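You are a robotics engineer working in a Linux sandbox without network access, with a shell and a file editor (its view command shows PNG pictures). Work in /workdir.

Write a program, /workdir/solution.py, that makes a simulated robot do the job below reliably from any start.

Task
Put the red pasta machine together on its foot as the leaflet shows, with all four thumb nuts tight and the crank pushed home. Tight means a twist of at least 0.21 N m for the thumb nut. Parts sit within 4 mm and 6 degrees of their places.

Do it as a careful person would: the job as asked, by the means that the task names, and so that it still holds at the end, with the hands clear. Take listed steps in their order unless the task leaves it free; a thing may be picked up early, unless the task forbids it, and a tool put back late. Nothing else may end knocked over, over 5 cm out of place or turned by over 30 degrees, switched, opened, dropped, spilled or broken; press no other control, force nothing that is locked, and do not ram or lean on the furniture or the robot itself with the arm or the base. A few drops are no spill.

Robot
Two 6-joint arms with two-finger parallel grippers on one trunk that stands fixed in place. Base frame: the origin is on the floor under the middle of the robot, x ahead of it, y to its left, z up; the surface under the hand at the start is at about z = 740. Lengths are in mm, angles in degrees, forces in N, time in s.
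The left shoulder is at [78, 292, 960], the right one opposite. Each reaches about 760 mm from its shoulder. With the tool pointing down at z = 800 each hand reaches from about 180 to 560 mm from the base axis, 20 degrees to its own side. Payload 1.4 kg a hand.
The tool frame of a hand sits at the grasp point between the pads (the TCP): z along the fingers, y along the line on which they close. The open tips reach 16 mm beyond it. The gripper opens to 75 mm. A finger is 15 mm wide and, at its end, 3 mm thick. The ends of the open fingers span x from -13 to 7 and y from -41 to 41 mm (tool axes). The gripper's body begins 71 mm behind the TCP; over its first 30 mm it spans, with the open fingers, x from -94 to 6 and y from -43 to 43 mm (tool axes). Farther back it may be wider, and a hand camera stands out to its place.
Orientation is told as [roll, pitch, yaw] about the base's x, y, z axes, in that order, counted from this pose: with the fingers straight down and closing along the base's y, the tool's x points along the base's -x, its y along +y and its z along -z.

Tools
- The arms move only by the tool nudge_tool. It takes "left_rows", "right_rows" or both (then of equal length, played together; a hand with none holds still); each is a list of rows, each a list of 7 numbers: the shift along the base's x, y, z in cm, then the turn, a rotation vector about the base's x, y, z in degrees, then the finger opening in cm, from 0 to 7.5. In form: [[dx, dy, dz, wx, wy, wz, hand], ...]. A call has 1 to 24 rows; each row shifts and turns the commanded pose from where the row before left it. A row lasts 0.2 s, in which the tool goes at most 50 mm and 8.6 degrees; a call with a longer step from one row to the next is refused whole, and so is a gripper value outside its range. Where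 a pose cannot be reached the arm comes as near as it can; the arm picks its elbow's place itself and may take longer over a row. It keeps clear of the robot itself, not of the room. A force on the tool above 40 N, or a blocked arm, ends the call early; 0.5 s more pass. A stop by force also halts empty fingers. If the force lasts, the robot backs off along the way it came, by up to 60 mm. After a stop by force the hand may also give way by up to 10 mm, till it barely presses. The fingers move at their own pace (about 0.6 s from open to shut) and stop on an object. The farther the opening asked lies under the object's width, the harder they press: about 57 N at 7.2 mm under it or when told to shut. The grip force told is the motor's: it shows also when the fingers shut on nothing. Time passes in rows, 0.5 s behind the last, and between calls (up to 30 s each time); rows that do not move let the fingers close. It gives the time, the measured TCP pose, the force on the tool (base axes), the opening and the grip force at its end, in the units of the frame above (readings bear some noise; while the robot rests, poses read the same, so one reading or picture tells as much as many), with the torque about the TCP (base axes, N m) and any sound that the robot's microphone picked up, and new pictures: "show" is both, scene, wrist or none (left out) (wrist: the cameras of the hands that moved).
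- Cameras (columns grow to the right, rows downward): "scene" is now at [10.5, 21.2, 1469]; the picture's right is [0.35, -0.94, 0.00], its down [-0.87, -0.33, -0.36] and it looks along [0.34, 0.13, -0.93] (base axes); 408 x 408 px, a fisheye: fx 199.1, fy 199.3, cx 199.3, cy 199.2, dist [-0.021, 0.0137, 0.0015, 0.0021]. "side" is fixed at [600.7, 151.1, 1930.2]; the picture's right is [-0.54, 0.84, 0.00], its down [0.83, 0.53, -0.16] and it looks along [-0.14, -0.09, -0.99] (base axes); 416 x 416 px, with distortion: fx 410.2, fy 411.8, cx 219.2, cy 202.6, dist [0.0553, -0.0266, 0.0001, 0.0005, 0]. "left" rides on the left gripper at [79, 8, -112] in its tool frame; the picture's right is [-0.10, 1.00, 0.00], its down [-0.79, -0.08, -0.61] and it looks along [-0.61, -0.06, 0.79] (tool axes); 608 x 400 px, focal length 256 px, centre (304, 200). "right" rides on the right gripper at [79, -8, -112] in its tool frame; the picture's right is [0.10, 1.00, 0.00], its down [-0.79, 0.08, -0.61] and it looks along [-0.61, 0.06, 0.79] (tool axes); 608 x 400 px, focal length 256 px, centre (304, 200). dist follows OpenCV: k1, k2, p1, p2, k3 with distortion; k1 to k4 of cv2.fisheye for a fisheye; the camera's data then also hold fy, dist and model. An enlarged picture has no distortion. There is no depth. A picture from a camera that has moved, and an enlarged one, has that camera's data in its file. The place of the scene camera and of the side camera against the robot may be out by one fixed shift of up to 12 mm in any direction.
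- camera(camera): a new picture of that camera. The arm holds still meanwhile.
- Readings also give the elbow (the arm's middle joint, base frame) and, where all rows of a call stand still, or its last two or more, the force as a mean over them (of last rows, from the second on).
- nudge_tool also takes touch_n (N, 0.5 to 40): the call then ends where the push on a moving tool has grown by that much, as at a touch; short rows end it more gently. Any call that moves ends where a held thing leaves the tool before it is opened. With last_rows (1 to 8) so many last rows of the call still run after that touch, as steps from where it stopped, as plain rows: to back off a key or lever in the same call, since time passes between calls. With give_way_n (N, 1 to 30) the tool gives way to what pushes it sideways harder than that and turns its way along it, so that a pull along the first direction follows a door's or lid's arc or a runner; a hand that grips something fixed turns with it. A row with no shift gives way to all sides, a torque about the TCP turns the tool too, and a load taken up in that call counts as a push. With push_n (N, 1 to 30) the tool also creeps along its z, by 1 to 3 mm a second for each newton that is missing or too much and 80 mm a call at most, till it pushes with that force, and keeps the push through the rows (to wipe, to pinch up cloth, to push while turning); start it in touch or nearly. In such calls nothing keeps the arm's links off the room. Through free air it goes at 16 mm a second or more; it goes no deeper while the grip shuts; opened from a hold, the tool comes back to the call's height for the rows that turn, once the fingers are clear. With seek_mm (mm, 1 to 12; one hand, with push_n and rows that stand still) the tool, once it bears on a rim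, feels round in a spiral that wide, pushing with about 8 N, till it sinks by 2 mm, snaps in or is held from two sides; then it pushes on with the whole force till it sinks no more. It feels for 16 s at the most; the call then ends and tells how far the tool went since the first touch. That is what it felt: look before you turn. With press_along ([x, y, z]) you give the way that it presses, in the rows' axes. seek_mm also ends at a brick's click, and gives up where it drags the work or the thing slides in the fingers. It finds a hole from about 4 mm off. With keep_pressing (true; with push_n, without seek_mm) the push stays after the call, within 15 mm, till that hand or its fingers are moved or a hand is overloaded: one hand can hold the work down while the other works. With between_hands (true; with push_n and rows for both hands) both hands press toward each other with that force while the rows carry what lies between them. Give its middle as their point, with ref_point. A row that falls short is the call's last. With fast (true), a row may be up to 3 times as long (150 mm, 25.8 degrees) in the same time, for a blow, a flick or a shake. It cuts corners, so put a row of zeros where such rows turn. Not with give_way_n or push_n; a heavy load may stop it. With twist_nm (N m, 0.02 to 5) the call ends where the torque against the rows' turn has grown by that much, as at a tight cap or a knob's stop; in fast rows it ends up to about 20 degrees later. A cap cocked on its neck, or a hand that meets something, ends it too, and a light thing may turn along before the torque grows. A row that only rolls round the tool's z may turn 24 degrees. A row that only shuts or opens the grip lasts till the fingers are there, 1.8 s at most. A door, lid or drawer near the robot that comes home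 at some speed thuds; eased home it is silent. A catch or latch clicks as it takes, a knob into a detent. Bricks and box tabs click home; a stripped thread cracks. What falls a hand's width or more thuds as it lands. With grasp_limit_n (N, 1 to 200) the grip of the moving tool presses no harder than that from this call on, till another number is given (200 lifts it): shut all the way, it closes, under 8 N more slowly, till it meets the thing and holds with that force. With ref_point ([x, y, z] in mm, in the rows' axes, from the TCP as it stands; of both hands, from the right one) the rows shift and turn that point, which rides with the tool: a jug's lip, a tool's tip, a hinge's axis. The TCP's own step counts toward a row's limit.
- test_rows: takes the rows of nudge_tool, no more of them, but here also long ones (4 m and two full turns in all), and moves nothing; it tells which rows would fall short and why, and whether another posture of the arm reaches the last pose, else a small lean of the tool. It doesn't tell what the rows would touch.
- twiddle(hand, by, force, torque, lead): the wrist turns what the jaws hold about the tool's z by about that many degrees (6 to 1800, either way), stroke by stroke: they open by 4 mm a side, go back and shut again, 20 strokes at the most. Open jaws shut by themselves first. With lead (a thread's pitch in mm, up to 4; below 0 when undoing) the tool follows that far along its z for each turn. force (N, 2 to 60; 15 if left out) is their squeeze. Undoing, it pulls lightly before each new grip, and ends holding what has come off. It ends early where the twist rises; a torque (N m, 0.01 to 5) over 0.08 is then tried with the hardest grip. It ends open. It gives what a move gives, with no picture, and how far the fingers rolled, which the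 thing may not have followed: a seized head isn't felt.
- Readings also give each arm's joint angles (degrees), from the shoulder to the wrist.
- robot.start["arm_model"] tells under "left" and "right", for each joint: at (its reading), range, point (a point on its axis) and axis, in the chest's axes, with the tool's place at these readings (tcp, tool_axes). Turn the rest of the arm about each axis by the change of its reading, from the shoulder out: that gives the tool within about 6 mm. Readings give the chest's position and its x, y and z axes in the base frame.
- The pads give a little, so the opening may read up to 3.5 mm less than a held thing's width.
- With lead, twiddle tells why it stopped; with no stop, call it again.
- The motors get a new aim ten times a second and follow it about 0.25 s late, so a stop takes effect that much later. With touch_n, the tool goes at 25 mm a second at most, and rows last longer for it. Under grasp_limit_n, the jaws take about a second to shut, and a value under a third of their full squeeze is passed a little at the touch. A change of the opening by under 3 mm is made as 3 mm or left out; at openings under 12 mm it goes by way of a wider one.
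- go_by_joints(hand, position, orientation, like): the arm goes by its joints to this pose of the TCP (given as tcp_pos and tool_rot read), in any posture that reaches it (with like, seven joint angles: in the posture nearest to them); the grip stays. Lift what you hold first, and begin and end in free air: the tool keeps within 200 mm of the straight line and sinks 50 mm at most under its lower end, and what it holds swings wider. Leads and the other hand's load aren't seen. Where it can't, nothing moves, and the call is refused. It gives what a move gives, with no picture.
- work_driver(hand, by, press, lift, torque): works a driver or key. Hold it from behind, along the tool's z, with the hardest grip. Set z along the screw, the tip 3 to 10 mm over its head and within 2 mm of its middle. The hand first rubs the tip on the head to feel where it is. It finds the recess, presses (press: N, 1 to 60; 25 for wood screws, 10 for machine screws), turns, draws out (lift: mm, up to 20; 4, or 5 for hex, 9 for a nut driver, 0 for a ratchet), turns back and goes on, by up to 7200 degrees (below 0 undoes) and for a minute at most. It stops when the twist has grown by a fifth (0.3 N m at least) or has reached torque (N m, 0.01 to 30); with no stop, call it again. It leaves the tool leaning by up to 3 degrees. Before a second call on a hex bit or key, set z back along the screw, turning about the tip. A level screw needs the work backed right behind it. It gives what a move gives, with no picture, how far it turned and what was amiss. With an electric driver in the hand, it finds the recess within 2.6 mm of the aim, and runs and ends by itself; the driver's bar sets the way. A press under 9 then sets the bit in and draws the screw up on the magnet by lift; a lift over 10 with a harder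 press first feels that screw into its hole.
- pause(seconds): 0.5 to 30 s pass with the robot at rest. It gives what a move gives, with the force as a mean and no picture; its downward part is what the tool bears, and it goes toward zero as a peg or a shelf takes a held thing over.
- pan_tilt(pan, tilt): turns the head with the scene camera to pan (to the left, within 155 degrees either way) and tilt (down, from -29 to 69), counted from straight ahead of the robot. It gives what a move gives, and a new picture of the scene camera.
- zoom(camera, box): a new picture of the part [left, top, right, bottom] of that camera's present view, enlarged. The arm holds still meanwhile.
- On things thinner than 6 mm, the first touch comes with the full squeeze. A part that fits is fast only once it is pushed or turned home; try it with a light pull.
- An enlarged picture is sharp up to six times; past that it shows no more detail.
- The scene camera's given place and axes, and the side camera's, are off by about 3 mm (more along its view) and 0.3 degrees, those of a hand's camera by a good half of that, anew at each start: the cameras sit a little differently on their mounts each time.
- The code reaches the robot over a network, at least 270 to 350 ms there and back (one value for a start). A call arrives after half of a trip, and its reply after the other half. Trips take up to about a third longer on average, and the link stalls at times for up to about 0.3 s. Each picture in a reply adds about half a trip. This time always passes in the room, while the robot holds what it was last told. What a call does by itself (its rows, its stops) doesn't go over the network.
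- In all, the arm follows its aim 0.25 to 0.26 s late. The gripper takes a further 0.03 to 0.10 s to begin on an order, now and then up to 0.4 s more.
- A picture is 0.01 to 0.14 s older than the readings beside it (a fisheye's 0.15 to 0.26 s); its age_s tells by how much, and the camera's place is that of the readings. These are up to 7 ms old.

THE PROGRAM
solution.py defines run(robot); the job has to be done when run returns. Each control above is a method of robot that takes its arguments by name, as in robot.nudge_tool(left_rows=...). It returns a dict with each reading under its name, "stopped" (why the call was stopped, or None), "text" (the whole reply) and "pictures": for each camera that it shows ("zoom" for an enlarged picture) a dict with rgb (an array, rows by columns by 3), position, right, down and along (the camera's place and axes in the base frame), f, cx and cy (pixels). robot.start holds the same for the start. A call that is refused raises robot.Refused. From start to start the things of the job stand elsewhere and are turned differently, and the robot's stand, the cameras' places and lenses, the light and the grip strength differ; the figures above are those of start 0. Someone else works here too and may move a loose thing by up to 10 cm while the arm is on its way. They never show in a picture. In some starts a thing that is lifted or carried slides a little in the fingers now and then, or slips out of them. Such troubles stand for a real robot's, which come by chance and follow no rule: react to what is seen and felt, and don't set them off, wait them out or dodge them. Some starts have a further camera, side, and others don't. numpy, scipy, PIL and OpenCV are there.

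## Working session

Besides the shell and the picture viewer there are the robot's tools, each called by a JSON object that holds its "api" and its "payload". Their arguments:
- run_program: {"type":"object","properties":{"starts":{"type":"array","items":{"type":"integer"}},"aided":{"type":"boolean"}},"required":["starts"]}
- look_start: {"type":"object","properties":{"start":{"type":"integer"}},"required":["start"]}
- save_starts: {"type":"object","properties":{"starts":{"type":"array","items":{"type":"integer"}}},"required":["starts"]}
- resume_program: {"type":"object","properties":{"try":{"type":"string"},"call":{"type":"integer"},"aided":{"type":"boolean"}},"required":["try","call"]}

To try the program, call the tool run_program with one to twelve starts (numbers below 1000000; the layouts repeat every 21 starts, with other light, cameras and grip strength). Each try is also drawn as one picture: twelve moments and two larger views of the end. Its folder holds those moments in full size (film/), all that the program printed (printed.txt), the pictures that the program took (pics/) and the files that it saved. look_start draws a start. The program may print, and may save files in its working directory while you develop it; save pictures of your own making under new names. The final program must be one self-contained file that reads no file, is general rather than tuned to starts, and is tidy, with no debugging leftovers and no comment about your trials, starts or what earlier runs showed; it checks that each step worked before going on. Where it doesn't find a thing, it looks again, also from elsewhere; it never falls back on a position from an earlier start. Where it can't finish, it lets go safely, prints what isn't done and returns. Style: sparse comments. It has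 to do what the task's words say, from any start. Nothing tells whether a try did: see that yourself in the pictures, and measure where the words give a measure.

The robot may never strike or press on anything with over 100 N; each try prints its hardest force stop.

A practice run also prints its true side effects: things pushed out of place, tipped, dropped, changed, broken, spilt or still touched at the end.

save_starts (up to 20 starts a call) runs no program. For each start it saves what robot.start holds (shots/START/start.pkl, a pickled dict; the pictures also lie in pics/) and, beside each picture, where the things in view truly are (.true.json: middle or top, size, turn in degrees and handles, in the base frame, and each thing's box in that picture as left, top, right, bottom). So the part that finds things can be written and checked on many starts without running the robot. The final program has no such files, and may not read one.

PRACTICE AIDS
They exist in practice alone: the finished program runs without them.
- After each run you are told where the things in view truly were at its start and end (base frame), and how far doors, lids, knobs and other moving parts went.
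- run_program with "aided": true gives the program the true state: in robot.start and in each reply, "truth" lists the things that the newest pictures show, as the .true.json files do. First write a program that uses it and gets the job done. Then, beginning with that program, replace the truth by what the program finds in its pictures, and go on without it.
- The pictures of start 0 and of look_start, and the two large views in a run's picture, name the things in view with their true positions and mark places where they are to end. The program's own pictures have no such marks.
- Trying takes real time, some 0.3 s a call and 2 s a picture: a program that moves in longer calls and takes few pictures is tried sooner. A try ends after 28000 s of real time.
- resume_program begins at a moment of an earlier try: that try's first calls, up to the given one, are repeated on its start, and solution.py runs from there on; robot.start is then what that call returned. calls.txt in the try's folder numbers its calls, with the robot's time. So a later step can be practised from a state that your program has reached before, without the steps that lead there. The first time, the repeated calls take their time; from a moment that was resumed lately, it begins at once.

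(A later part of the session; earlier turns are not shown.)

```bash
cd /workdir && cat src/a_math.py src/b_shapes.py src/c_parts.py
```

```text
"""Puts the red pasta machine together as the leaflet shows (mm, degrees, N)."""
import itertools

import cv2
import numpy as np
from scipy.sparse.csgraph import dijkstra
from scipy.spatial import ConvexHull
from scipy.spatial.transform import Rotation

cv2.setNumThreads(1)
norm = np.linalg.norm
EYE = np.eye(3)
UP = np.array([0.0, 0.0, 1.0])
TABLE_Z = 740.0


# ---------------------------------------------------------------- poses

def rot(vector):
    return cv2.Rodrigues(np.radians(np.asarray(vector, float)))[0]


def rotvec(matrix):
    return np.degrees(Rotation.from_matrix(matrix[:3, :3]).as_rotvec())


def rx(a):
    return rot((a, 0, 0))


def ry(a):
    return rot((0, a, 0))


def rz(a):
    return rot((0, 0, a))


def pose(turn=EYE, place=(0, 0, 0)):
    m = np.eye(4)
    m[:3, :3], m[:3, 3] = turn, place
    return m


def inv(m):
    return pose(m[:3, :3].T, -m[:3, :3].T @ m[:3, 3])


def apply(m, points):
    return np.asarray(points, float) @ m[:3, :3].T + m[:3, 3]


def shifted(m, by):
    return pose(m[:3, :3], m[:3, 3] + by)


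def nudged(m, twist, about=None):
    """m shifted by twist[:3] and turned by twist[3:] about a point (its own origin if none is given)."""
    about = m[:3, 3] if about is None else about
    turn = rot(twist[3:])
    return pose(turn @ m[:3, :3], about + turn @ (m[:3, 3] - about) + twist[:3])


def offset(a, b):
    """The twist that takes pose b to pose a."""
    return np.r_[a[:3, 3] - b[:3, 3], rotvec(a[:3, :3] @ b[:3, :3].T)]


def twist_at(motion, point):
    return np.r_[apply(motion, point) - point, rotvec(motion)]


def skew(v):
    return np.array([[0, -v[2], v[1]], [v[2], 0, -v[0]], [-v[1], v[0], 0]])


def lever(arm):
    """Maps a twist about a point to the same motion told at the end of arm."""
    m = np.eye(6)
    m[:3, 3:] = -np.radians(skew(arm))
    return m


def spread(turn, *sigmas):
    """Covariance of a twist from sigmas along the columns of turn."""
    m = np.kron(np.eye(2), turn[:3, :3])
    return m @ np.diag(np.square(sigmas)) @ m.T


def unit(v):
    return v / (norm(v, axis=-1, keepdims=True) + 1e-12)


def yaw_of(m):
    return np.degrees(np.arctan2(m[1, 0] - m[0, 1], m[0, 0] + m[1, 1]))


def angle(a, b):
    return np.degrees(np.arccos(np.clip(np.dot(unit(a), unit(b)), -1, 1)))


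# ---------------------------------------------------------------- shapes

GREEN, RED, BRASS, BLUE, BLACK, WOOD, PALE, ANY = range(8)


class Piece:
    """A convex solid of one material."""

    def __init__(self, points, material):
        hull = ConvexHull(np.asarray(points, float))
        _, first, face = np.unique(hull.equations.round(4) + 0.0, axis=0, return_index=True, return_inverse=True)
        self.normals, self.levels = hull.equations[first, :3], -hull.equations[first, 3]
        self.corners, self.material = hull.points[hull.vertices], material
        self.low, self.high = self.corners.min(0), self.corners.max(0)
        self.edges = [(*hull.points[np.delete(hull.simplices[i], k)], self.normals[face[i]], self.normals[face[j]])
                      for i, near in enumerate(hull.neighbors) for k, j in enumerate(near)
                      if i < j and face[i] != face[j]]

    def distance(self, points):
        outside = norm(np.maximum(self.low - points, points - self.high).clip(0), axis=-1)
        return np.maximum((points @ self.normals.T - self.levels).max(-1), np.where(outside > 0, outside, -np.inf))


def box(x, y, z, material):
    return Piece(list(itertools.product(x, y, z)), material)


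def prism(outline, span, axis, material):
    return Piece([np.insert(np.array(p, float), axis, s) for p in outline for s in span], material)


def ring(centre, radius, axis, sides=20):
    a = (np.arange(sides) + 0.5) * 2 * np.pi / sides
    return np.insert(radius * np.c_[np.cos(a), np.sin(a)], axis, 0, 1) + centre


def lathe(centre, profile, axis, material, sides=20):
    return Piece(np.vstack([ring(centre + EYE[axis] * at, r, axis, sides) for at, r in profile]), material)


def loop(points, normal, closed=True):
    """A line drawn on a face: the rim of a hole, a pocket or a slot."""
    points = np.asarray(points, float)
    ends = zip(points, np.roll(points, -1, 0)) if closed else zip(points, points[1:])
    return [(a, b, np.array(normal, float), np.array(normal, float)) for a, b in ends]


class Shape:
    """Convex pieces with points sampled along their outer edges."""

    def __init__(self, pieces, lines=(), step=2.5):
        self.pieces = pieces
        corners = np.vstack([p.corners for p in pieces])
        self.low, self.high = corners.min(0), corners.max(0)
        self.middle, self.radius = (self.low + self.high) / 2, norm(self.high - self.low) / 2
        self.corners, self.materials = corners, np.unique([p.material for p in pieces])
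        rows = []
        for drawn, edges in [(0, p.edges) for p in pieces] + [(1, lines)]:
            for a, b, n1, n2 in edges:
                n = int(np.ceil(norm(b - a) / step))
                rows += [np.r_[a + (b - a) * (i + 0.5) / n, unit(b - a), n1, n2, drawn, norm(b - a) / n]
                         for i in range(n)]
        rows = np.array(rows)
        at, tangent, n1, drawn = rows[:, :3], rows[:, 3:6], rows[:, 6:9], rows[:, 12] > 0
        around = np.radians(np.arange(16) * 22.5 + 11.25)[:, None, None]
        probes = at + 0.15 * (n1 * np.cos(around) + np.cross(tangent, n1) * np.sin(around))
        filled = (self.distance(probes) < 0).sum(0)
        self.crease = drawn | (filled > 8) | (np.sum(n1 * rows[:, 9:12], 1) < 0.85)
        keep = drawn | (filled < 15) & ((filled != 8) | ~self.crease)
        rows, self.crease = rows[keep], self.crease[keep]
        self.at, self.tangent, self.n1, self.n2 = (rows[:, i:i + 3] for i in (0, 3, 6, 9))
        self.length = rows[:, 13]

    def distance(self, points):
        return np.min([p.distance(points) for p in self.pieces], 0)

    def cast(self, origin, rays):
        """How far each ray runs till it meets the shape, and the material there."""
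        depth, material = np.full(len(rays), np.inf), np.full(len(rays), ANY)
        rays = np.where(np.abs(rays) < 1e-9, 1e-9, rays)
        for p in self.pieces:
            a, b = (p.low - origin) / rays, (p.high - origin) / rays
            near = np.flatnonzero(np.minimum(a, b).max(1).clip(0) <= np.maximum(a, b).min(1))
            if len(near):
                slope = rays[near] @ p.normals.T
                t = (p.levels - p.normals @ origin) / np.where(np.abs(slope) < 1e-12, 1e-12, slope)
                enter, leave = np.where(slope < 0, t, 0).max(1), np.where(slope >= 0, t, np.inf).min(1)
                hit = (enter < leave) & (enter < depth[near])
                depth[near[hit]], material[near[hit]] = enter[hit], p.material
        return depth, material



# ---------------------------------------------------------------- the machine

STUD_X, STUD_Y, STUD_TOP = 43.0, 87.0, 105.0
FRAME_TOP, YOKE_TOP, ROLLER_X, FOOT_HEIGHT = 62.0, 94.0, 13.5, 48.0
BOTH = (-1, 1)


def foot_shape():
    pieces = [box((-60, 60), (-102, 102), (-8, 0), PALE), box((-85, 85), (-105, 105), (-FOOT_HEIGHT, -8), WOOD)]
    for a in BOTH:
        pieces.append(box((a * 27, a * 30.7), (-55.4, 55.4), (0, 4), PALE))
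        for b in BOTH:
            stud = [(0, 2.85), (STUD_TOP - 1.2, 2.85), (STUD_TOP, 1.7)]
            pieces += [lathe((a * STUD_X, b * STUD_Y, 0), stud, 2, PALE),
                       lathe((a * 73.3, b * 80, 0), [(-8, 3.9), (-5.4, 3.9)], 2, PALE)]
    return Shape(pieces)


def frame_shape(boss_radius, boss_material):
    lines = loop(ring((0, 23, 30), 5.4, 1), (0, 1, 0)) if boss_material == PALE else []
    for s in BOTH:
        a, b, c, d = s * 1.4, s * 25.6, s * 10.75, s * 16.25
        rim = [(c, -11), (c, -7.6), (a, -7.6), (a, 7.6), (b, 7.6), (b, -7.6), (d, -7.6), (d, -11)]
        lines += loop([(*p, FRAME_TOP) for p in rim], UP, False) + loop(ring((s * STUD_X, 0, FRAME_TOP), 3.6, 2), UP)
        lines += loop([(c, -11, FRAME_TOP), (c, -11, 34), (d, -11, 34), (d, -11, FRAME_TOP)], (0, -1, 0), False)
    return Shape([box((-55, 55), (-11, 11), (0, FRAME_TOP), RED),
                  lathe((0, 0, 30), [(11, boss_radius), (23, boss_radius)], 1, boss_material)], lines)


def yoke_shape():
    pieces = [box((-55, 55), (-11, 11), (21, 31.8), RED), lathe((0, 0, 0), [(31.8, 3), (38, 3), (41, 1.6)], 2, PALE)]
    pieces += [box((s * 26.7, s * 55), (-11, 11), (0, 21), RED) for s in BOTH]
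    return Shape(pieces, [e for s in BOTH for e in loop(ring((s * STUD_X, 0, 31.8), 3.6, 2), UP)])


def bearing_shape():
    pieces = [box((-11.5, 11.5), (-7, 7), (0, 11.2), BRASS)]
    for s in BOTH:
        prong = [(5.55, 11.2), (11.5, 11.2), (11.5, 30), (7.55, 30), (5.55, 26.8)]
        for outline in (prong, [(5.55, 11.2), (5.55, 14.5), (2.2, 11.2)]):
            pieces.append(prism([(s * x, z) for x, z in outline], (-7, 7), 1, BRASS))
    return Shape(pieces, step=1.2)


def hopper_shape():
    pieces, lines = [], []
    for s in BOTH:
        pieces += [prism([(s * 15.9, 0), (s * 13.25, 0), (s * 25.65, 34.4), (s * 28.3, 34.4)], (-67.8, 67.8), 1, PALE),
                   prism([(15.9, 0), (-15.9, 0), (-28.3, 34.4), (28.3, 34.4)], (s * 67.8, s * 71), 1, PALE),
                   box((-9.9, 9.9), (s * 71, s * 96.8), (0, 3.6), PALE)]
        lines += loop(ring((0, s * STUD_Y, 3.6), 3.85, 2), UP)
    return Shape(pieces, lines)


def crank_shape():
    return Shape([lathe((0, 0, 0), [(0, 4), (20.4, 4), (21.4, 3)], 1, PALE),
                  lathe((0, 0, 0), [(-14, 9), (-13, 10), (-1, 10), (0, 9)], 1, PALE),
                  box((-5.6, 5.6), (-9.9, -5.2), (-63, -8), PALE),
                  lathe((0, 0, -58.4), [(-9.9, 6.6), (-12.9, 9.6), (-59.6, 9.6), (-64.6, 5.6)], 1, WOOD)], step=1.5)


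def rack_shape():
    cleats = [box((x + a * gap, x + a * (gap + 4)), (b * 44, b * 56), (8, 12.5), WOOD)
              for x, gap in ((71.3, 2.6), (34, 2.6), (-13.6, 12), (-66.4, 12)) for a in BOTH for b in BOTH]
    return Shape([box((-90, 90), (-100, 100), (0, 8), WOOD)] + cleats, step=4)


SHAPES = {
    'leaflet': Shape([prism([(0, 0), (152, 264), (156, 264), (156, 0)], (-211.5, 211.5), 1, PALE)], step=6),
    'rack': rack_shape(),
    'foot': foot_shape(),
    'dial frame': frame_shape(16, BLACK),
    'crank frame': frame_shape(11, PALE),
    'chute': Shape([prism([(-26, 0), (26, 0), (26, 35.5), (-26, 10)], (-74.5, 74.5), 1, PALE)]),
    'scraper': Shape([box((-2, 2), (-83, 83), (0, 11.2), BLUE), box((-2, 2), (-73, 73), (11.2, 15), BLUE)], step=1.5),
    'bearing': bearing_shape(),
    'roller': Shape([lathe((0, 0, 0), [(-h, r), (h, r)], 1, PALE, 32) for h, r in ((74, 12.5), (93, 4.9))]),
    'yoke': yoke_shape(),
    'nut': Shape([lathe((0, 0, 0), [(4.7, 14), (17, 14)], 2, BLACK, 12), lathe((0, 0, 0), [(0, 8), (4.7, 8)], 2, BLACK)],
                 loop(ring((0, 0, 17), 3.3, 2), UP), step=1.2),
    'hopper': hopper_shape(),
    'crank': crank_shape(),
}


# ---------------------------------------------------------------- the gripper

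# Along a finger: z, the x of its sloping edge, and how far its inner and outer face lie from the pad's plane.
FINGER = np.array([(16, -6, 0, 2.8), (-5, -25, 0.7, 7.3), (-38, -65, 1.9, 18.5), (-64, -94, 2.8, 28)])
FINGER_EDGE = 6.0
FINGERS = {s: Shape([Piece([(x, s * y, z) for z, far, *faces in pair for x in (FINGER_EDGE, far) for y in faces], BLACK)
                     for pair in zip(FINGER, FINGER[1:])], step=1.5) for s in BOTH}
RAIL = Shape([box((-94, 7), (-46, 46), (-90, -62), BLACK)], step=20)


class Thing:
    def __init__(self, kind, place):
        self.become(kind, place)
        self.fitted, self.like_dial, self.moves, self.failures = False, 0.0, 0, []

    def become(self, kind, place):
        self.kind, self.place, self.shape = kind, place, SHAPES[kind]

    def body(self):
        return self.shape, self.place

    def shunned(self, arm, grips):
        """An extra cost for grips like those that have failed."""
        return sum(4.0 * (hand is arm) * (norm(grips[:, :3, 3] - grip[:3, 3], axis=1) < 10)
                   * (grips[:, :3, 2] @ grip[:3, 2] > 0.96) for hand, grip in self.failures)

    def middle(self):
        return apply(self.place, self.shape.middle)
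```

```bash
cd /workdir && cat src/d_arm.py
```

```text
# ---------------------------------------------------------------- kinematics

SIDES = {'left': 1, 'right': -1}
DOWN = np.diag([-1.0, 1.0, -1.0])
TOOL = pose(DOWN, (-44, 0, -166.3))
JOINT_LOW = np.array([-148.0, -88, 22, -87, 3, -118])
JOINT_HIGH = np.array([173.0, 118, 174, 87, 177, 118])
STIFFNESS = np.radians([80.0, 80, 80, 10, 10, 10])
LINK_WEIGHTS = [(1, (0, 0, 132), 13.7), (2, (122, 0, 55), 9.8), (3, (0, 0, -40), 4.4), (4, (0, 0, 0), 3.9),
                (6, (-30, 0, -110), 6.9)]


def hinge(axis, degrees, at):
    a = np.radians(degrees)
    i, j = (axis + 1) % 3, (axis + 2) % 3
    m = np.tile(pose(EYE, at), np.shape(a) + (1, 1))
    m[..., i, i] = m[..., j, j] = np.cos(a)
    m[..., j, i], m[..., i, j] = np.sin(a), -np.sin(a)
    return m


def chain(side, q):
    """The frames of the six links and of the tool, for one posture or an array of them."""
    q = np.moveaxis(np.asarray(q, float), -1, 0)
    steps = [hinge(2, -side * q[0], (60, 300 * side, 960)), hinge(1, q[1], (20, 0, 0)), hinge(1, q[2] - 90, (0, 0, 264)),
             hinge(1, q[3] - 90, (245, 0, 60)), hinge(0, side * (q[4] - 90), (0, 0, -74)),
             hinge(2, side * q[5], (0, 0, 0)), TOOL]
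    return list(itertools.accumulate(steps, np.matmul))


def solve(side, tool):
    """Joint angles for one tool pose or an array of them; nan out of reach."""
    flange = tool @ inv(TOOL)
    x, y, z = np.moveaxis(flange[..., :3, 3] - (60, 300 * side, 960), -1, 0)
    heading = np.degrees(np.arctan2(y, x))
    m = hinge(2, -heading, (0, 0, 0)) @ flange
    pitch = np.arctan2(m[..., 0, 2], m[..., 2, 2])
    roll, yaw = np.arcsin(np.clip(-m[..., 1, 2], -1, 1)), np.arctan2(m[..., 1, 0], m[..., 1, 1])
    out, up = np.hypot(x, y) - 20 + 74 * np.sin(pitch), z + 74 * np.cos(pitch)
    upper, fore = 264, np.hypot(245, 60)
    with np.errstate(invalid='ignore'):
        bend = np.arccos((out ** 2 + up ** 2 - upper ** 2 - fore ** 2) / (2 * upper * fore))
    shoulder = np.arctan2(out, up) - np.arctan2(fore * np.sin(bend), upper + fore * np.cos(bend))
    elbow = bend + np.arctan2(60, 245)
    return np.stack([-side * heading, *np.degrees([shoulder, elbow, pitch + np.pi - shoulder - elbow]),
                     90 + side * np.degrees(roll), side * np.degrees(yaw)], -1)


def jacobian(side, q, point):
    """The twist of a point that rides with the tool, per degree of each joint."""
    links = chain(side, q)
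    axes = np.array([m[:3, k] * s for m, k, s in zip(links, (2, 1, 1, 1, 0, 2), (-side, 1, 1, 1, side, side))])
    return np.c_[np.radians(np.cross(axes, point - np.array([m[:3, 3] for m in links[:6]]))), axes].T


def torques(side, q, point, force):
    return np.degrees(jacobian(side, q, point)[:3].T @ force) / 1000


def slack(q):
    """How many degrees the nearest joint has left; negative out of reach."""
    return np.nan_to_num(np.minimum(q - JOINT_LOW, JOINT_HIGH - q).min(-1), nan=-99)


def picture_place(picture):
    u, _, v = np.linalg.svd(np.array([picture['right'], picture['down'], picture['along']], float).T)
    return pose(u @ v, picture['position'])


# ---------------------------------------------------------------- an arm

class Trouble(Exception):
    """A step did not work out."""


class Arm:
    """Moves one arm against its friction and keeps track of how far its readings are from the truth."""

    # The error holds: joint offsets, shift of the base, twist of the camera, passing joint errors (play and flex).
    ERROR_SIGMAS = np.r_[1.5, 2.5, 2.5, 2.5, 1.5, 1.5, 8, 8, 5, 2, 2, 2, 0.25, 0.25, 0.25, [0.15] * 6]
    LEAST_STEP = np.array([0.06, 0.15, 0.35, 0.1, 0.06, 0.08])
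    STEP_NOISE = np.array([0.08, 0.2, 0.45, 0.14, 0.08, 0.1])

    def __init__(self, robot, name):
        self.robot, self.name, self.side = robot, name, SIDES[name]
        self.error, self.error_cov = np.zeros(21), np.diag(self.ERROR_SIGMAS ** 2)
        self.command = self.read_tool(robot.start)
        self.lens = View(robot.start['pictures'][name], picture_place(robot.start['pictures'][name]))
        self.mount = inv(self.command) @ self.lens.place
        self.q = solve(self.side, self.command)
        self.width = self.opening = min(75.0, robot.start[name + '_gripper_width'])
        self.bias, self.extra_band = np.array([0, -0.2, -0.15, -0.1, 0, 0]), np.zeros(6)
        self.pulse_leads = {way: np.zeros(6) for way in BOTH}
        self.held = self.in_hand = self.stopped = None
        self.weight, self.force = 0.0, np.zeros(3)

    def read_tool(self, reply):
        turn = Rotation.from_euler('xyz', reply[self.name + '_tool_rot'], degrees=True).as_matrix()
        return pose(turn @ DOWN, reply[self.name + '_tcp_pos'])

    def links(self, q=None, error=None):
        q, error = self.q if q is None else q, self.error if error is None else error
        shift = pose(EYE, error[6:9])
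        return [shift @ m for m in chain(self.side, q + error[:6] + error[15:])]

    def tool(self, q=None):
        return self.links(q)[6]

    def camera(self, q=None, error=None):
        error = self.error if error is None else error
        return self.links(q, error)[6] @ nudged(self.mount, error[9:15])

    def joints(self, tool):
        return solve(self.side, pose(EYE, -self.error[6:9]) @ tool) - self.error[:6] - self.error[15:]

    def jacobian(self, point, q=None):
        q = self.q if q is None else q
        return jacobian(self.side, q + self.error[:6], point - self.error[6:9])

    def note_joints(self, q):
        moved = np.abs(q - self.q)
        fade = np.r_[np.ones(15), np.exp(-moved.max() / 25) * np.ones(6)]
        noise = np.r_[np.zeros(15), 0.15 ** 2 * (1 - fade[15:] ** 2) + 0.1 ** 2 * np.minimum(moved / 0.5, 1) + 0.02 ** 2]
        self.error = self.error * fade
        self.error_cov = self.error_cov * np.outer(fade, fade) + np.diag(noise)
        self.q = q
        self.carry()

    def note_picture(self, picture):
        q = solve(self.side, picture_place(picture) @ inv(self.mount))
        if np.isfinite(q).all():
            self.note_joints(q)

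    def carry(self):
        if self.held:
            self.held.place = self.tool() @ self.in_hand

    def sensitivity(self, place_of, point):
        """How each part of the error moves a point that rides with place_of(error)."""
        now = place_of(self.error)
        return lever(point - now[:3, 3]) @ np.array([offset(place_of(self.error + 0.01 * e), now) / 0.01 for e in np.eye(21)]).T

    def doubt(self, point):
        """The covariance of the camera's place, told at a point."""
        slope = self.sensitivity(lambda error: self.camera(error=error), point)
        return slope @ self.error_cov @ slope.T

    def learn(self, place_of, seen, point, information, floor=(0.3, 0.1)):
        """Takes in that place_of(error) was measured as seen; information holds for a twist about point."""
        information = np.linalg.solve(np.eye(6) + information * np.repeat(floor, 3) ** 2, information)
        prior = self.error
        for _ in range(3):
            slope, motion = self.sensitivity(place_of, point), seen @ inv(place_of(self.error))
            gain = self.error_cov @ slope.T @ np.linalg.solve(information @ slope @ self.error_cov @ slope.T + np.eye(6), information)
            self.error = prior + gain @ (twist_at(motion, point) + slope @ (self.error - prior))
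        self.error_cov = self.error_cov - gain @ slope @ self.error_cov
        self.error_cov = (self.error_cov + self.error_cov.T) / 2
        self.carry()

    def band(self, q):
        """How far a joint's aim has to lead before it moves."""
        links = chain(self.side, q)
        load = sum(w * norm((apply(links[k], at) - links[1][:3, 3])[:2]) for k, at, w in LINK_WEIGHTS) / 1000
        return np.array([0.45, 0.17 * (load + 0.3 * self.weight), 1.0, 1.3, 1.02, 0.97]) + self.extra_band

    def rest_aim(self, q, force=(0, 0, 0), point=None):
        """The aim that holds the arm and its load at q, pressing with a force at a point of the tool."""
        tool = chain(self.side, q)[6]
        lead = torques(self.side, q, tool[:3, 3] if point is None else apply(tool, point), np.asarray(force, float))
        if self.held:
            lead = lead + torques(self.side, q, apply(tool @ self.in_hand, self.held.shape.middle), self.weight * UP)
        return q + self.bias + lead / STIFFNESS

    def send(self, aims, openings=None, **options):
        """Plays joint aims, one a row, cut into rows that the robot takes."""
        rows, ends, last = [], [], self.command
        for i, aim in enumerate(aims):
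            self.opening = float(np.clip(self.opening if openings is None else openings[i], 0, 75))
            step = offset(chain(self.side, np.clip(aim, JOINT_LOW, JOINT_HIGH))[6], last)
            count = int(max(norm(step[:3]) / 49, norm(step[3:]) / 8.4)) + 1
            for _ in range(count):
                last = nudged(last, step / count)
                rows.append([*map(float, step / count / (10, 10, 10, 1, 1, 1)), self.opening / 10])
                ends.append(last)
        for i in range(0, len(rows), 24):
            reply = self.robot.nudge_tool(**{self.name + '_rows': rows[i:i + 24]}, **options)
            self.take(reply, ends[i:i + 24][-1])
            if self.stopped:
                raise Trouble(self.stopped)

    def take(self, reply, command):
        tool = self.read_tool(reply)
        self.stopped, self.text = reply['stopped'], reply['text']
        self.command = tool if self.stopped else command
        self.width, self.force = reply[self.name + '_gripper_width'], np.array(reply[self.name + '_contact_force'])
        q = solve(self.side, tool)
        self.note_joints(q if np.isfinite(q).all() else np.delete(reply[self.name + '_joint angles'], 2))

    def leads(self, path):
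        """For each waypoint, the way that each joint is being driven: -1, 0 or 1."""
        reached, way, ways = self.q.copy(), np.zeros(6), []
        for i, q in enumerate(path):
            ahead = path[min(i + 2, len(path) - 1)] - reached
            turning = (np.abs(ahead) > self.LEAST_STEP) & (np.sign(ahead) == np.sign(q - reached))
            way = np.where(turning, np.sign(ahead), way)
            reached = np.where((q - reached) * way > 0, q, reached)
            ways.append(way)
        return ways

    def follow(self, path, opening=None, free=True, force=(0, 0, 0), point=None, relax=True):
        """Runs through joint waypoints, one a row. In free air it learns from where the joints come to rest."""
        start, ways = self.q, self.leads(path)
        aims = [self.rest_aim(q, force, point) + way * self.band(q) for q, way in zip(path, ways)]
        aims += aims[-1:] * 2 + ([self.rest_aim(path[-1], force, point)] if relax else [])
        self.send(aims, None if opening is None else [opening] * len(aims))
        if free:
            short = np.clip(path[-1] - self.q, -1.2, 1.2)
            driven = (ways[-1] != 0) & ((np.abs(self.q - start) > 0.25) | (short * ways[-1] > 0.3))
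            self.bias = self.bias + 0.25 * short * driven
            self.extra_band = np.clip(self.extra_band + 0.1 * short * ways[-1] * driven, -0.5, 1.2)

    def pulse(self, step, free=True):
        """Steps some joints a little, while their friction holds the others."""
        start, way = self.q, np.sign(step)
        rest = self.rest_aim(start + step)
        self.send([rest + way * self.band(start) + sum((way == w) * self.pulse_leads[w] for w in BOTH)] * 3 + [rest])
        short = np.clip(start + step - self.q, -1, 1) + 0.15 * way * (np.abs(self.q - start) < 0.05)
        log('     pulse', step, 'got', self.q - start)  # DEBUG
        for w in BOTH if free else ():
            self.pulse_leads[w] = np.clip(self.pulse_leads[w] + 0.75 * short * (way == w), -1.5, 1.5)

    def correction(self, goal, point, weights, later=()):
        """The joint steps that best take the tool to a goal at a point, and the weighted miss without them.

        The joints named in later make their step afterwards, till the tool is there."""
        miss, slope = weights @ twist_at(goal @ inv(self.tool()), point), weights @ self.jacobian(point)
        noise, options = norm(slope, axis=0) * self.STEP_NOISE, []
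        noise[list(later)] = 0
        for used in itertools.product(*[(True,) if j in later else (False, True) for j in range(6)]):
            used = np.array(used)
            part = slope * used
            step = np.linalg.solve(part.T @ part + np.diag(0.05 * noise ** 2 + 1e-6), part.T @ miss)
            options.append((np.hypot(norm(miss - part @ step), norm(noise[used] * np.hypot(1, step[used] / 2))), step * used))
        return min(options, key=lambda o: o[0])[1], options[0][0]

    def trim(self, goal, point, weights, pulses=3):
        for _ in range(pulses):
            step, miss = self.correction(goal, point, weights)
            if miss < 1 or not step.any():
                break
            self.pulse(step)

    def sweep(self, a, b, stride=40.0):
        """Joint waypoints from a to b, at most a stride apart at the tool."""
        tools = chain(self.side, np.linspace(a, b, 9))[6]
        steps = np.array([offset(m, n) for m, n in zip(tools[1:], tools)])
        count = int(8 * max(norm(steps[:, :3], axis=1).max(), 5.5 * norm(steps[:, 3:], axis=1).max()) / stride) + 1
        return list(np.linspace(a, b, count + 1)[1:])

    def line(self, goal, stride=15.0, start=None):
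        """Joint waypoints along the straight line to a tool pose."""
        start = self.tool() if start is None else start
        step = offset(goal, start)
        count = int(max(norm(step[:3]), 4 * norm(step[3:])) / stride) + 1
        path = self.joints(np.array([nudged(start, step * (i + 1) / count) for i in range(count)]))
        if slack(path).min() < -1:
            raise Trouble('out of reach')
        return list(path)

    def seek(self, way):
        reply = self.robot.nudge_tool(**{self.name + '_rows': [[0] * 6 + [self.opening / 10]] * 2}, push_n=5, seek_mm=4,
                                      press_along=list(map(float, way)))
        self.take(reply, self.read_tool(reply))

    def grip(self, opening, force=None):
        self.send([self.rest_aim(self.q)] * 2, [opening] * 2, **({} if force is None else {'grasp_limit_n': force}))

    def gripper(self, tool=None, width=None):
        tool, width = self.tool() if tool is None else tool, self.width if width is None else width
        return [(FINGERS[s], tool @ pose(EYE, (0, s * width / 2, 0))) for s in BOTH] + [(RAIL, tool)]
```

```bash
cd /workdir && cat src/e_view.py src/f_bench.py
```

```text
# ---------------------------------------------------------------- pictures

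# Per material: log(R/G), log(B/G) and log brightness against the table's, each with its spread.
COLOURS = {GREEN: (0.01, 0.05, -0.01, 0.06, -0.15, 0.3), RED: (1.05, 0.25, -0.03, 0.1, -0.9, 0.45),
           BRASS: (0.3, 0.12, -0.65, 0.18, -0.3, 0.35), BLUE: (-0.25, 0.15, 0.55, 0.15, -0.6, 0.4),
           BLACK: (0.15, 0.06, 0.09, 0.06, -1.1, 0.3), WOOD: (0.4, 0.07, -0.2, 0.1, -0.15, 0.4),
           PALE: (0.15, 0.05, 0.07, 0.05, 0.3, 0.35)}


def to_pixels(picture, points):
    """Where points of the base frame lie in a picture as the robot gives it."""
    local = apply(inv(picture_place(picture)), points)
    off = norm(local[..., :2], axis=-1, keepdims=True) + 1e-9
    tangent = off / local[..., 2:]
    if picture.get('model') == 'fisheye':
        theta = np.arctan2(off, local[..., 2:])
        tangent = theta * np.polyval(np.r_[picture['dist'][::-1], 1], theta ** 2)
    return (picture['cx'], picture['cy']) + picture['f'] * tangent * local[..., :2] / off


def stitched(whole, tiles, f=1000):
    """One picture from enlarged parts of another, each brought to its exposure."""
    corners = np.array([(np.array(c) - (t['cx'], t['cy'])) / t['f'] for t in tiles for c in (0, t['rgb'].shape[1::-1])])
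    low = corners.min(0)
    size = tuple(((corners.max(0) - low) * f).astype(int))
    total = np.zeros((*size[::-1], 4), np.float32)
    for tile in tiles:
        view = View(tile, picture_place(whole))
        grid = np.mgrid[8:view.size[0]:12, 8:view.size[1]:12].reshape(2, -1).T
        at = to_pixels(whole, view.eye + 500 * view.rays(grid)).astype(int).clip(0, np.array(whole['rgb'].shape[1::-1]) - 1)
        gain = np.median((whole['rgb'][at[:, 1], at[:, 0]] + 1.0) / (view.rgb[grid[:, 1], grid[:, 0]] + 1.0), 0)
        weight = np.outer(*[np.minimum(np.arange(n), np.arange(n)[::-1]).clip(0, 20) ** 2 for n in view.size[::-1]])
        k = f / view.f
        total += cv2.warpAffine(np.float32(np.dstack([view.rgb * gain * weight[..., None], weight])),
                                np.c_[np.eye(2) * k, -view.centre * k - low * f - 0.5], size)
    rgb = (total[..., :3] / (total[..., 3:] + 1e-6)).clip(0, 255).astype(np.uint8)
    return {'rgb': rgb, 'f': f, 'cx': -low[0] * f, 'cy': -low[1] * f}


def depth_along(bodies, origin, rays):
    """How far each ray runs till it meets one of the bodies."""
    depth = np.full(len(rays), np.inf)
    for shape, place in bodies:
        to = apply(place, shape.middle) - origin
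        near = np.flatnonzero(to @ to - (rays @ to).clip(0) ** 2 < shape.radius ** 2)
        if len(near):
            depth[near] = np.minimum(depth[near], shape.cast(apply(inv(place), origin), rays[near] @ place[:3, :3])[0])
    return depth


class Fit:
    def __init__(self, motion, centre, information, quality, count):
        self.motion, self.centre, self.information, self.quality, self.count = motion, centre, information, quality, count
        self.twist = twist_at(motion, centre)


class View:
    """A picture without distortion and the place it was taken from."""

    def __init__(self, picture, place):
        self.place, self.f, self.rgb = place, picture['f'], picture['rgb']
        self.centre, self.size = np.array([picture['cx'], picture['cy']]) - 0.5, np.array(self.rgb.shape[1::-1])
        self.tone = cv2.GaussianBlur(np.sqrt(self.rgb.astype(np.float32) / 255), (0, 0), 0.7)
        self.like = self.hidden = None

    @property
    def eye(self):
        return self.place[:3, 3]

    def pixels(self, points):
        local = (points - self.eye) @ self.place[:3, :3]
        return self.f * local[..., :2] / local[..., 2:].clip(5) + self.centre

    def rays(self, pixels):
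        return unit(np.insert((np.asarray(pixels) - self.centre) / self.f, 2, 1, -1)) @ self.place[:3, :3].T

    def ground(self, pixels, z=TABLE_Z):
        rays = self.rays(pixels)
        return self.eye + rays * (z - self.eye[2]) / np.minimum(rays[..., 2:], -0.02)

    def inside(self, pixels, margin=3):
        return ((pixels > margin) & (pixels < self.size - 1 - margin)).all(-1)

    def scale(self, point):
        return self.f / max((point - self.eye) @ self.place[:3, 2], 20)

    def edges(self, bodies, screens=()):
        """The points on the bodies' edges that can be seen: place, pixel, normal in the picture and length in pixels."""
        found = []
        for shape, place in bodies:
            to = apply(inv(place), self.eye) - shape.at
            a, b = np.sum(to * shape.n1, 1) > 0, np.sum(to * shape.n2, 1) > 0
            i = np.where(shape.crease, a | b, a != b)
            found.append(np.c_[apply(place, shape.at[i]), (shape.tangent * shape.length[:, None])[i] @ place[:3, :3].T])
        points, spans = np.hsplit(np.vstack(found), 2)
        pixels = self.pixels(points)
        along = self.pixels(points + spans) - pixels
        i = np.flatnonzero(self.inside(pixels) & (norm(along, axis=1) > 0.1))
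        to = points[i] - self.eye
        i = i[depth_along([*bodies, *screens], self.eye, unit(to)) > norm(to, axis=1) - 0.6]
        return points[i], pixels[i], unit(along[i])[:, ::-1] * (1, -1), norm(along[i], axis=1)

    def steps_near(self, pixels, normals, reach):
        """The three strongest steps in colour across each edge point: how far off, and how sure."""
        across, tangents = np.arange(-reach - 1, reach + 2)[:, None], normals[:, None, ::-1] * (-1, 1)
        colour = 0
        for k in (-1.5, 0, 1.5):
            at = (pixels[:, None] + normals[:, None] * across + k * tangents).astype(np.float32)
            colour = colour + cv2.remap(self.tone, at, None, cv2.INTER_LINEAR, borderMode=cv2.BORDER_REPLICATE) / 3
        g = norm(colour[:, 2:] - colour[:, :-2], axis=2)
        tops = np.where((g[:, 1:-1] > g[:, 2:]) & (g[:, 1:-1] >= g[:, :-2]), g[:, 1:-1], 0)
        j = np.argsort(-tops, 1)[:, :3]
        a, b, c, top = (np.take_along_axis(m, j + k, 1) for m, k in ((g, 0), (g, 1), (g, 2), (tops, 0)))
        return j + 1 - reach + np.clip(0.5 * (a - c) / (a - 2 * b + c - 1e-9), -0.5, 0.5), top ** 2 / (top ** 2 + 0.03 ** 2)

    def fit(self, bodies, covariance, screens=(), start=np.eye(4), reaches=(12, 7, 4, 4)):
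        """The rigid motion that lays the bodies' edges on the picture's; covariance holds about the first one's middle."""
        centre = apply(bodies[0][1], bodies[0][0].middle)
        prior, motion = np.linalg.inv(covariance), start
        for reach in reaches:
            points, pixels, normals, lengths = self.edges([(s, motion @ p) for s, p in bodies], screens)
            if len(points) < 6:
                return Fit(motion, centre, np.zeros((6, 6)), 0.0, 0)
            off, sure = self.steps_near(pixels, normals, reach)
            local, pivot = apply(inv(self.place), points), apply(motion, centre)
            slope = np.c_[normals, -np.sum(normals * local[:, :2], 1) / local[:, 2]] * self.f / local[:, 2:]
            slope = slope @ self.place[:3, :3].T
            slope = np.c_[slope, np.radians(np.cross(points - pivot, slope))]
            so_far, step = np.r_[pivot - centre, rotvec(motion)], np.zeros(6)
            share = np.minimum(lengths / 8, 1)
            for sigma in np.geomspace(reach / 2, max(0.8, reach / 6), 6):
                weights = sure * np.exp(-0.5 * ((off - (slope @ step)[:, None]) / sigma) ** 2)
                weights /= weights.sum(1, keepdims=True) + 0.1
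                information = slope.T @ (slope * (weights.sum(1) * share)[:, None]) / sigma ** 2
                pull = slope.T @ (np.sum(weights * off, 1) * share) / sigma ** 2
                step = np.linalg.solve(information + prior, pull - prior @ so_far)
            motion = nudged(motion, step, pivot)
        return Fit(motion, centre, information, np.average(weights.sum(1), weights=lengths), lengths.sum())

    def classify(self):
        """Works out, per material, how well each pixel shows it: from -1 to 1."""
        blank = self.rgb.max(2) == 0
        self.hidden = blank.astype(np.uint8)
        if self.like:
            return self
        logs = np.log(cv2.GaussianBlur(self.rgb.astype(np.float32), (0, 0), 0.8) + 4)
        features = [logs[..., 0] - logs[..., 1], logs[..., 2] - logs[..., 1], logs[..., 1]]
        red, blue, light = few = np.array([f[::5, ::5].ravel() for f in features])
        green = few[:, (red < 0.02) & (2 * red + blue < -0.15) & (blue < 0.1) & (light > 3.6)]
        table = np.median(green, 1) if green.shape[1] > 200 else np.float32((-0.12, -0.13, 4.5))
        odds = {}
        for material, numbers in COLOURS.items():
            off = sum(((f - (t + m)) / s) ** 2 for f, t, m, s in zip(features, table, numbers[::2], numbers[1::2]))
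            odds[material] = (1 + off / 8) ** -5 / float(np.prod(numbers[1::2]))
        half = sum(odds.values()) / 2
        self.like = {material: np.where(blank, 0, p / half - 1) for material, p in odds.items()}
        return self

    def paint(self, canvas, body, value=None, k=1.0, shift=0.0):
        """Draws a body in its materials' numbers, or in one value."""
        shape, place = body
        eye = apply(inv(place), self.eye)
        for piece in sorted(shape.pieces, key=lambda p: -norm((p.low + p.high) / 2 - eye)):
            outline = np.int32((self.pixels(apply(place, piece.corners)) * k + shift).clip(-3e4, 3e4) * 16)
            cv2.fillConvexPoly(canvas, cv2.convexHull(outline), piece.material if value is None else value, cv2.LINE_8, 4)

    def hide(self, bodies):
        """What these bodies cover tells nothing about anything else."""
        canvas = np.zeros_like(self.hidden)
        for body in bodies:
            self.paint(canvas, body, 1)
        self.hidden |= cv2.dilate(canvas, np.ones((3, 3), np.uint8))

    def match(self, shape, places, reach):
        """Slides the shape's colours over the picture by up to reach mm, from each of the places.

        Gives per place the area that agrees (mm2), its share of the part in view, that part's share and the shift."""
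        middle = apply(places[0], shape.middle)
        scale, at = self.scale(middle), self.pixels(middle)
        k = min(1.0, 70 / (shape.radius * scale))
        spans = [np.abs(self.pixels(apply(p, shape.corners)) - at).max() for p in places[::len(places) // 6 + 1]]
        half, slide = min(int(max(spans) * k * 1.15) + 3, 250), int(reach * scale * k)
        warp, size = np.c_[np.eye(2) * k, half + slide - at * k], (2 * (half + slide) + 1,) * 2
        seen = 1 - cv2.warpAffine(self.hidden, warp, size, flags=cv2.INTER_NEAREST, borderValue=1)
        window = np.dstack([cv2.warpAffine(self.like[m], warp, size) * seen - 0.08 * (1 - seen) for m in shape.materials])
        results = []
        for place in places:
            canvas = np.full((6 * half + 3,) * 2, ANY, np.uint8)
            self.paint(canvas, (shape, place), None, 3 * k, 3 * (half - at * k) + 1)
            canvas = canvas[1::3, 1::3]
            template = np.float32(canvas[..., None] == shape.materials)
            _, best, _, (x, y) = cv2.minMaxLoc(cv2.matchTemplate(np.float32(window), template, cv2.TM_CCORR))
            shown, whole = np.sum(seen[y:y + 2 * half + 1, x:x + 2 * half + 1][canvas != ANY]) + 1, template.sum() + 1
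            results.append((best / (k * scale) ** 2, (best + 0.08 * (whole - shown)) / shown, shown / whole,
                            (np.array([x, y]) - slide) / k))
        return results

    def locate(self, shape, place, reach, depths, yaws):
        """Where the shape's colours fit best, up to reach mm across the view from a place."""
        centre = apply(place, shape.middle)
        ray = unit(centre - self.eye)
        places = [nudged(place, np.r_[ray * far, UP * yaw], centre) for far in depths for yaw in yaws]
        (*_, shift), best = max(zip(self.match(shape, places, reach), places), key=lambda r: r[0][0] * (1 + r[0][1]))
        return shifted(best, (self.rays(self.pixels(centre) + shift) - ray) * norm(centre - self.eye))


# ---------------------------------------------------------------- what stands on the table

FRAMES = ('dial frame', 'crank frame')
PARTS = {'dial frame': 1, 'crank frame': 1, 'chute': 1, 'scraper': 2, 'bearing': 4, 'roller': 2, 'yoke': 2, 'nut': 4,
         'hopper': 1, 'crank': 1}
MAIN_MATERIAL = {'dial frame': RED, 'crank frame': RED, 'yoke': RED, 'bearing': BRASS, 'scraper': BLUE, 'crank': WOOD,
                 'chute': PALE, 'hopper': PALE, 'roller': PALE, 'nut': BLACK}
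# After how many degrees about the upright a part looks the same again.
PERIOD = {'scraper': 180, 'bearing': 180, 'roller': 180, 'yoke': 180, 'hopper': 180, 'nut': 30}
# The ways a part can lie, the usual one first.
FRAME_RESTS = [EYE, rx(90), rx(-70), rx(180), ry(90)]
RESTS = {'dial frame': FRAME_RESTS, 'crank frame': FRAME_RESTS, 'chute': [EYE, ry(90), ry(206)],
         'scraper': [EYE, ry(90), ry(180)], 'bearing': [EYE, rx(90), ry(90), rx(180)], 'roller': [EYE],
         'yoke': [EYE, rx(90), rx(168)], 'nut': [EYE, rx(180), rx(90)], 'hopper': [EYE, rx(180), ry(70)],
         'crank': [ry(-90), ry(90)]}


def nearest_rest(thing):
    return max(RESTS[thing.kind], key=lambda rest: rest[2] @ thing.place[2, :3])


def levelled(thing):
    """The turn of a part that lies flat about as this one does."""
    rest = nearest_rest(thing)
    return rz(yaw_of(thing.place[:3, :3] @ rest.T)) @ rest


class Sighting:
    def __init__(self, view, kind, place, fit):
        area, agreement, self.shown, _ = view.match(SHAPES[kind], [place], 0)[0]
        self.kind, self.place, self.quality, self.agreement = kind, place, fit.quality, agreement
        self.score, self.outline = area * fit.quality, fit.count * (fit.quality - 0.55) / view.scale(fit.centre)
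        self.good = agreement > 0.2 and fit.quality > 0.52 and agreement + fit.quality > 0.95 and self.shown > 0.12


class Bench:
    """The table, the walls beside it and the things on it."""

    def __init__(self):
        self.things, self.fixtures, self.walls, self.table = [], {}, [], None

    @property
    def foot(self):
        return self.fixtures['foot']

    def bodies(self, but=()):
        return [t.body() for t in [*self.fixtures.values(), *self.things] if t not in but]

    def missing(self):
        kinds = [t.kind for t in self.things]
        short = [kind for kind, count in PARTS.items() if kinds.count(kind) < count]
        return list(dict.fromkeys([*FRAMES, *short])) if set(short) & set(FRAMES) else short

    def on_table(self, points, margin=0.0):
        place, half = self.table
        return (np.abs(apply(inv(place), points)[..., :2]) < half - margin).all(-1)

    def floor(self, points):
        """The height of what a thing would rest on, under each point."""
        if 'rack' not in self.fixtures:
            return np.full(points.shape[:-1], TABLE_Z)
        board = SHAPES['rack'].pieces[0].high
        return TABLE_Z + board[2] * (np.abs(apply(inv(self.fixtures['rack'].place), points)) < board)[..., :2].all(-1)

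    def rested(self, shape, turn, at, rock=False):
        """The pose of a shape that rests with its middle above a point; with rock, it tips along its length."""
        places = []
        for tip in np.arange(-14, 15, 1.0) if rock else [0]:
            tipped = rot(unit(np.cross(UP, turn[:, 1])) * tip) @ turn
            place = pose(tipped, np.r_[at[:2], 0] - tipped @ shape.middle)
            points = apply(place, shape.at if rock else shape.corners)
            lift = np.max((self.floor(points) if rock else TABLE_Z) - points[:, 2])
            places.append((lift, shifted(place, lift * UP)))
        return min(places, key=lambda p: p[0])[1]

    def near_rack(self, shape, place):
        return self.floor(apply(place, shape.at[::4])).max() > TABLE_Z

    def slid(self, view, shape, place, shift):
        """The place moved over the table so that it shifts by so many pixels."""
        middle = apply(place, shape.middle)
        return shifted(place, view.ground(view.pixels(middle) + shift, middle[2]) - middle)

    def sight(self, view, kind, place, screens, sway=0.0):
        """Settles a guess at a part on the picture's edges and rates it; sway is the camera's doubt in height."""
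        shape = SHAPES[kind]
        middle = apply(place, shape.middle)
        raised = shifted(place, view.ground(view.pixels(middle), middle[2] + 8) - middle)
        loose = kind in ('scraper', 'roller') and self.near_rack(shape, raised)
        place = raised if loose else place
        first, tilt = int(np.clip(4 * view.scale(place[:3, 3]), 6, 14)), 0.3 + sway / 2
        for _ in range(1 + loose):
            if loose:
                level = rot(np.cross(UP, place[:3, 1]) * np.degrees(place[2, 1])) @ place[:3, :3]
                pixel = view.pixels(apply(place, shape.middle))
                for _ in range(2):
                    place = self.rested(shape, level, view.ground(pixel, apply(place, shape.middle)[2]), True)
            doubt = spread(rz(yaw_of(place)), 6, 6, 0.3 + sway * (1 + loose), tilt + 3 * loose,
                           tilt + 10 * loose * (kind == 'scraper'), 8)
            fit = view.fit([(shape, place)], doubt, screens, reaches=(first, first * 2 // 3, 4))
            place = fit.motion @ place
        return Sighting(view, kind, place, fit)

    def settle(self, view, kind, place, screens, doubt):
        """The same for a part whose place is known within some mm in any direction."""
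        first = int(np.clip(1.5 * doubt * view.scale(place[:3, 3]), 6, 16))
        tilt = 0.4 * doubt + 4 * (kind == 'scraper')
        covariance = spread(rz(yaw_of(place)), doubt, doubt, doubt, 0.4 * doubt, tilt, doubt)
        fit = view.fit([(SHAPES[kind], place)], covariance, screens, reaches=(first, first * 2 // 3, 5, 4))
        return Sighting(view, kind, fit.motion @ place, fit)

    def search(self, view, kind, turns, pixel, reach, screens, sway=0.0, tries=3):
        """The best sightings of a part in one of these turns, near a pixel."""
        shape = SHAPES[kind]
        height = apply(self.rested(shape, turns[0], UP), shape.middle)[2]
        places = [self.rested(shape, turn, view.ground(pixel, height)) for turn in turns]
        ranked = sorted(zip(view.match(shape, places, reach), places), key=lambda r: -r[0][0])
        chosen = []
        for (area, agreement, _, shift), place in ranked:
            if len(chosen) < tries and area > 0.6 * ranked[0][0][0] and agreement > 0.15 and all(
                    norm(offset(place, other)[3:]) > 20 for other, _ in chosen):
                chosen.append((place, self.slid(view, shape, place, shift)))
        return [self.sight(view, kind, place, screens, sway) for _, place in chosen]

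    def turns(self, kind, rest):
        step = min(30.0, 420 / SHAPES[kind].radius)
        period = PERIOD.get(kind, 360) if rest[2, 2] ** 2 > 0.99 else 360
        return [rz(yaw) @ rest for yaw in np.linspace(0, period, int(period / step), endpoint=False)]

    def prepare(self, view, screens):
        """Sets a picture up for finding parts: only the table counts, and not what is known on it."""
        view.classify()
        y, x = np.mgrid[:view.size[1]:4, :view.size[0]:4]
        within = self.on_table(view.ground(np.dstack([x, y]), TABLE_Z + 4), 2)
        within = cv2.resize(np.uint8(within), tuple(view.size), interpolation=cv2.INTER_NEAREST)
        view.hidden |= (within == 0) & (view.like[RED] < 0) & (view.like[BLUE] < 0)
        view.hide([body for body in screens if body[0] is not SHAPES['rack']])
        if 'rack' in self.fixtures:
            board = np.zeros_like(view.hidden)
            view.paint(board, self.fixtures['rack'].body(), 1)
            view.like[WOOD][cv2.dilate(board, np.ones((5, 5), np.uint8)) > 0] = 0

    def discover(self, view, screens=(), sway=0.0, fallen=False):
        """Adds the missing parts that a picture shows; with fallen, also those that lie in another way."""
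        screens = list(screens)
        self.prepare(view, self.bodies() + screens)
        found = []
        for material in dict.fromkeys(MAIN_MATERIAL.values()):
            spent = np.zeros_like(view.hidden)
            for _ in range(14):
                kinds = [k for k in self.missing() if MAIN_MATERIAL[k] == material]
                mask = np.uint8((view.like[material] > 0.2) & (view.hidden + spent == 0))
                count, labels, stats, centres = cv2.connectedComponentsWithStats(
                    cv2.morphologyEx(mask, cv2.MORPH_OPEN, np.ones((3, 3), np.uint8)))
                if count < 2 or not kinds:
                    break
                blob = 1 + np.argmax(stats[1:, cv2.CC_STAT_AREA])
                if stats[blob, cv2.CC_STAT_AREA] < 40 * view.scale(view.ground(centres[blob])) ** 2:
                    break
                sightings = [s for kind in kinds for rest in RESTS[kind][:None if fallen else 1]
                             for s in self.search(view, kind, self.turns(kind, rest), centres[blob],
                                                  0.7 * SHAPES[kind].radius + 5, self.bodies() + screens, sway)]
                if globals().get('DEBUG'): print(material, view.ground(centres[blob]), stats[blob, 4], [(s.kind, round(s.agreement, 2), round(s.quality, 2), round(s.shown, 2), round(s.score)) for s in sightings])  # DEBUG
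                sightings = [s for s in sightings if s.good and self.room_for(s)]
                if sightings:
                    best = max(sightings, key=lambda s: s.score)
                    found.append(Thing(best.kind, best.place))
                    found[-1].sighting = best
                    self.things.append(found[-1])
                    view.hide([found[-1].body()])
                    view.hidden |= cv2.dilate(view.hidden, np.ones((7, 7), np.uint8)) & (labels == blob)
                else:
                    spent[labels == blob] = 1
        if any(t.kind in FRAMES for t in found):
            self.tell_frames_apart(view, [t for t in found if t.kind in FRAMES], screens)
        return found

    def room_for(self, sighting):
        points = apply(sighting.place, SHAPES[sighting.kind].at[::3])
        others = [body for body in self.bodies() if body[0] is not SHAPES['rack']]
        return self.on_table(points.mean(0)) and all(np.mean(s.distance(apply(inv(p), points)) < -2) < 0.2 for s, p in others)

    def find_fixture(self, view, kind, near, reach, yaws):
        shape = SHAPES[kind]
        for _ in range(2):
            places = [self.rested(shape, rz(yaw), near) for yaw in yaws]
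            (_, agreement, _, shift), place = max(zip(view.match(shape, places, reach), places), key=lambda r: r[0][0])
            place, reach = self.slid(view, shape, place, shift), 30
            near = apply(place, shape.middle)
        free = 10 if kind == 'foot' else 0.5
        fit = view.fit([(shape, place)], spread(EYE, 10, 10, free, 0.3, 0.3, 4), self.bodies(), reaches=(14, 9, 6, 4, 4))
        if agreement > 0.2 and fit.quality > 0.35:
            self.fixtures[kind] = Thing(kind, fit.motion @ place)
            self.fixtures[kind].sighting = (agreement, fit.quality)

    def find_table(self, view):
        green = cv2.morphologyEx(np.uint8(view.like[GREEN] > 0.6), cv2.MORPH_OPEN, np.ones((9, 9), np.uint8))
        _, labels, stats, _ = cv2.connectedComponentsWithStats(green)
        y, x = np.nonzero(labels == 1 + np.argmax(stats[1:, cv2.CC_STAT_AREA]))
        points = view.ground(np.c_[x, y][::7])
        centre, _, yaw = cv2.minAreaRect(np.float32(points[:, :2]))
        place = pose(rz((yaw + 45) % 90 - 45), (*centre, TABLE_Z))
        half = np.abs(apply(inv(place), points))[:, :2].max(0)
        self.table = place, half
        self.walls = [(place[:3, i], place[:3, i] @ place[:3, 3] + half[i]) for i in (0, 1)]

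    def survey(self, view):
        """Reads the first picture of the whole table. The foot's known height sets the camera right."""
        self.find_table(view.classify())
        self.prepare(view, [])
        self.find_fixture(view, 'foot', self.table[0][:3, 3], 300, np.arange(-30, 31, 3))
        if 'foot' not in self.fixtures:
            raise Trouble('the foot is not in sight')
        level = pose(rz(yaw_of(self.foot.place)), (*self.foot.place[:2, 3], TABLE_Z + FOOT_HEIGHT))
        view.place, self.foot.place = level @ inv(self.foot.place) @ view.place, level
        self.find_table(view)
        for kind, yaws in (('leaflet', np.arange(-20, 21, 2)), ('rack', np.arange(-45, 46, 3))):
            view.hide(self.bodies())
            self.find_fixture(view, kind, self.table[0][:3, 3] + (200 * (kind == 'leaflet'), 0, 0), 450, yaws)
        self.discover(view)

    def tell_frames_apart(self, view, frames, screens):
        """The two side frames differ only in their boss, which may face away; the evidence adds up over pictures."""
        self.prepare(view, [*self.bodies(frames), *screens])
        for frame in frames:
            others, rating = [*self.bodies([frame]), *screens], lambda s: s.score + 6 * s.outline
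            dial, hub = (max((self.settle(view, kind, frame.place @ pose(rz(a)), others, 2) for a in (0, 180)), key=rating)
                         for kind in FRAMES)
            log('     frames', [(round(s.score), round(s.outline), round(yaw_of(s.place))) for s in (dial, hub)])  # DEBUG
            if dial.good or hub.good:
                frame.like_dial += (rating(dial) - rating(hub)) * view.scale(frame.middle())
                frame.place = max(dial, hub, key=rating).place
        both = sorted((t for t in self.things if t.kind in FRAMES), key=lambda t: -t.like_dial)
        if len(both) == 2 and not any(t.fitted for t in both):
            for frame, kind in zip(both, FRAMES):
                frame.become(kind, frame.place)
        elif len(both) == 2:
            fitted, loose = sorted(both, key=lambda t: not t.fitted)
            loose.become(FRAMES[1 - FRAMES.index(fitted.kind)], loose.place)
```

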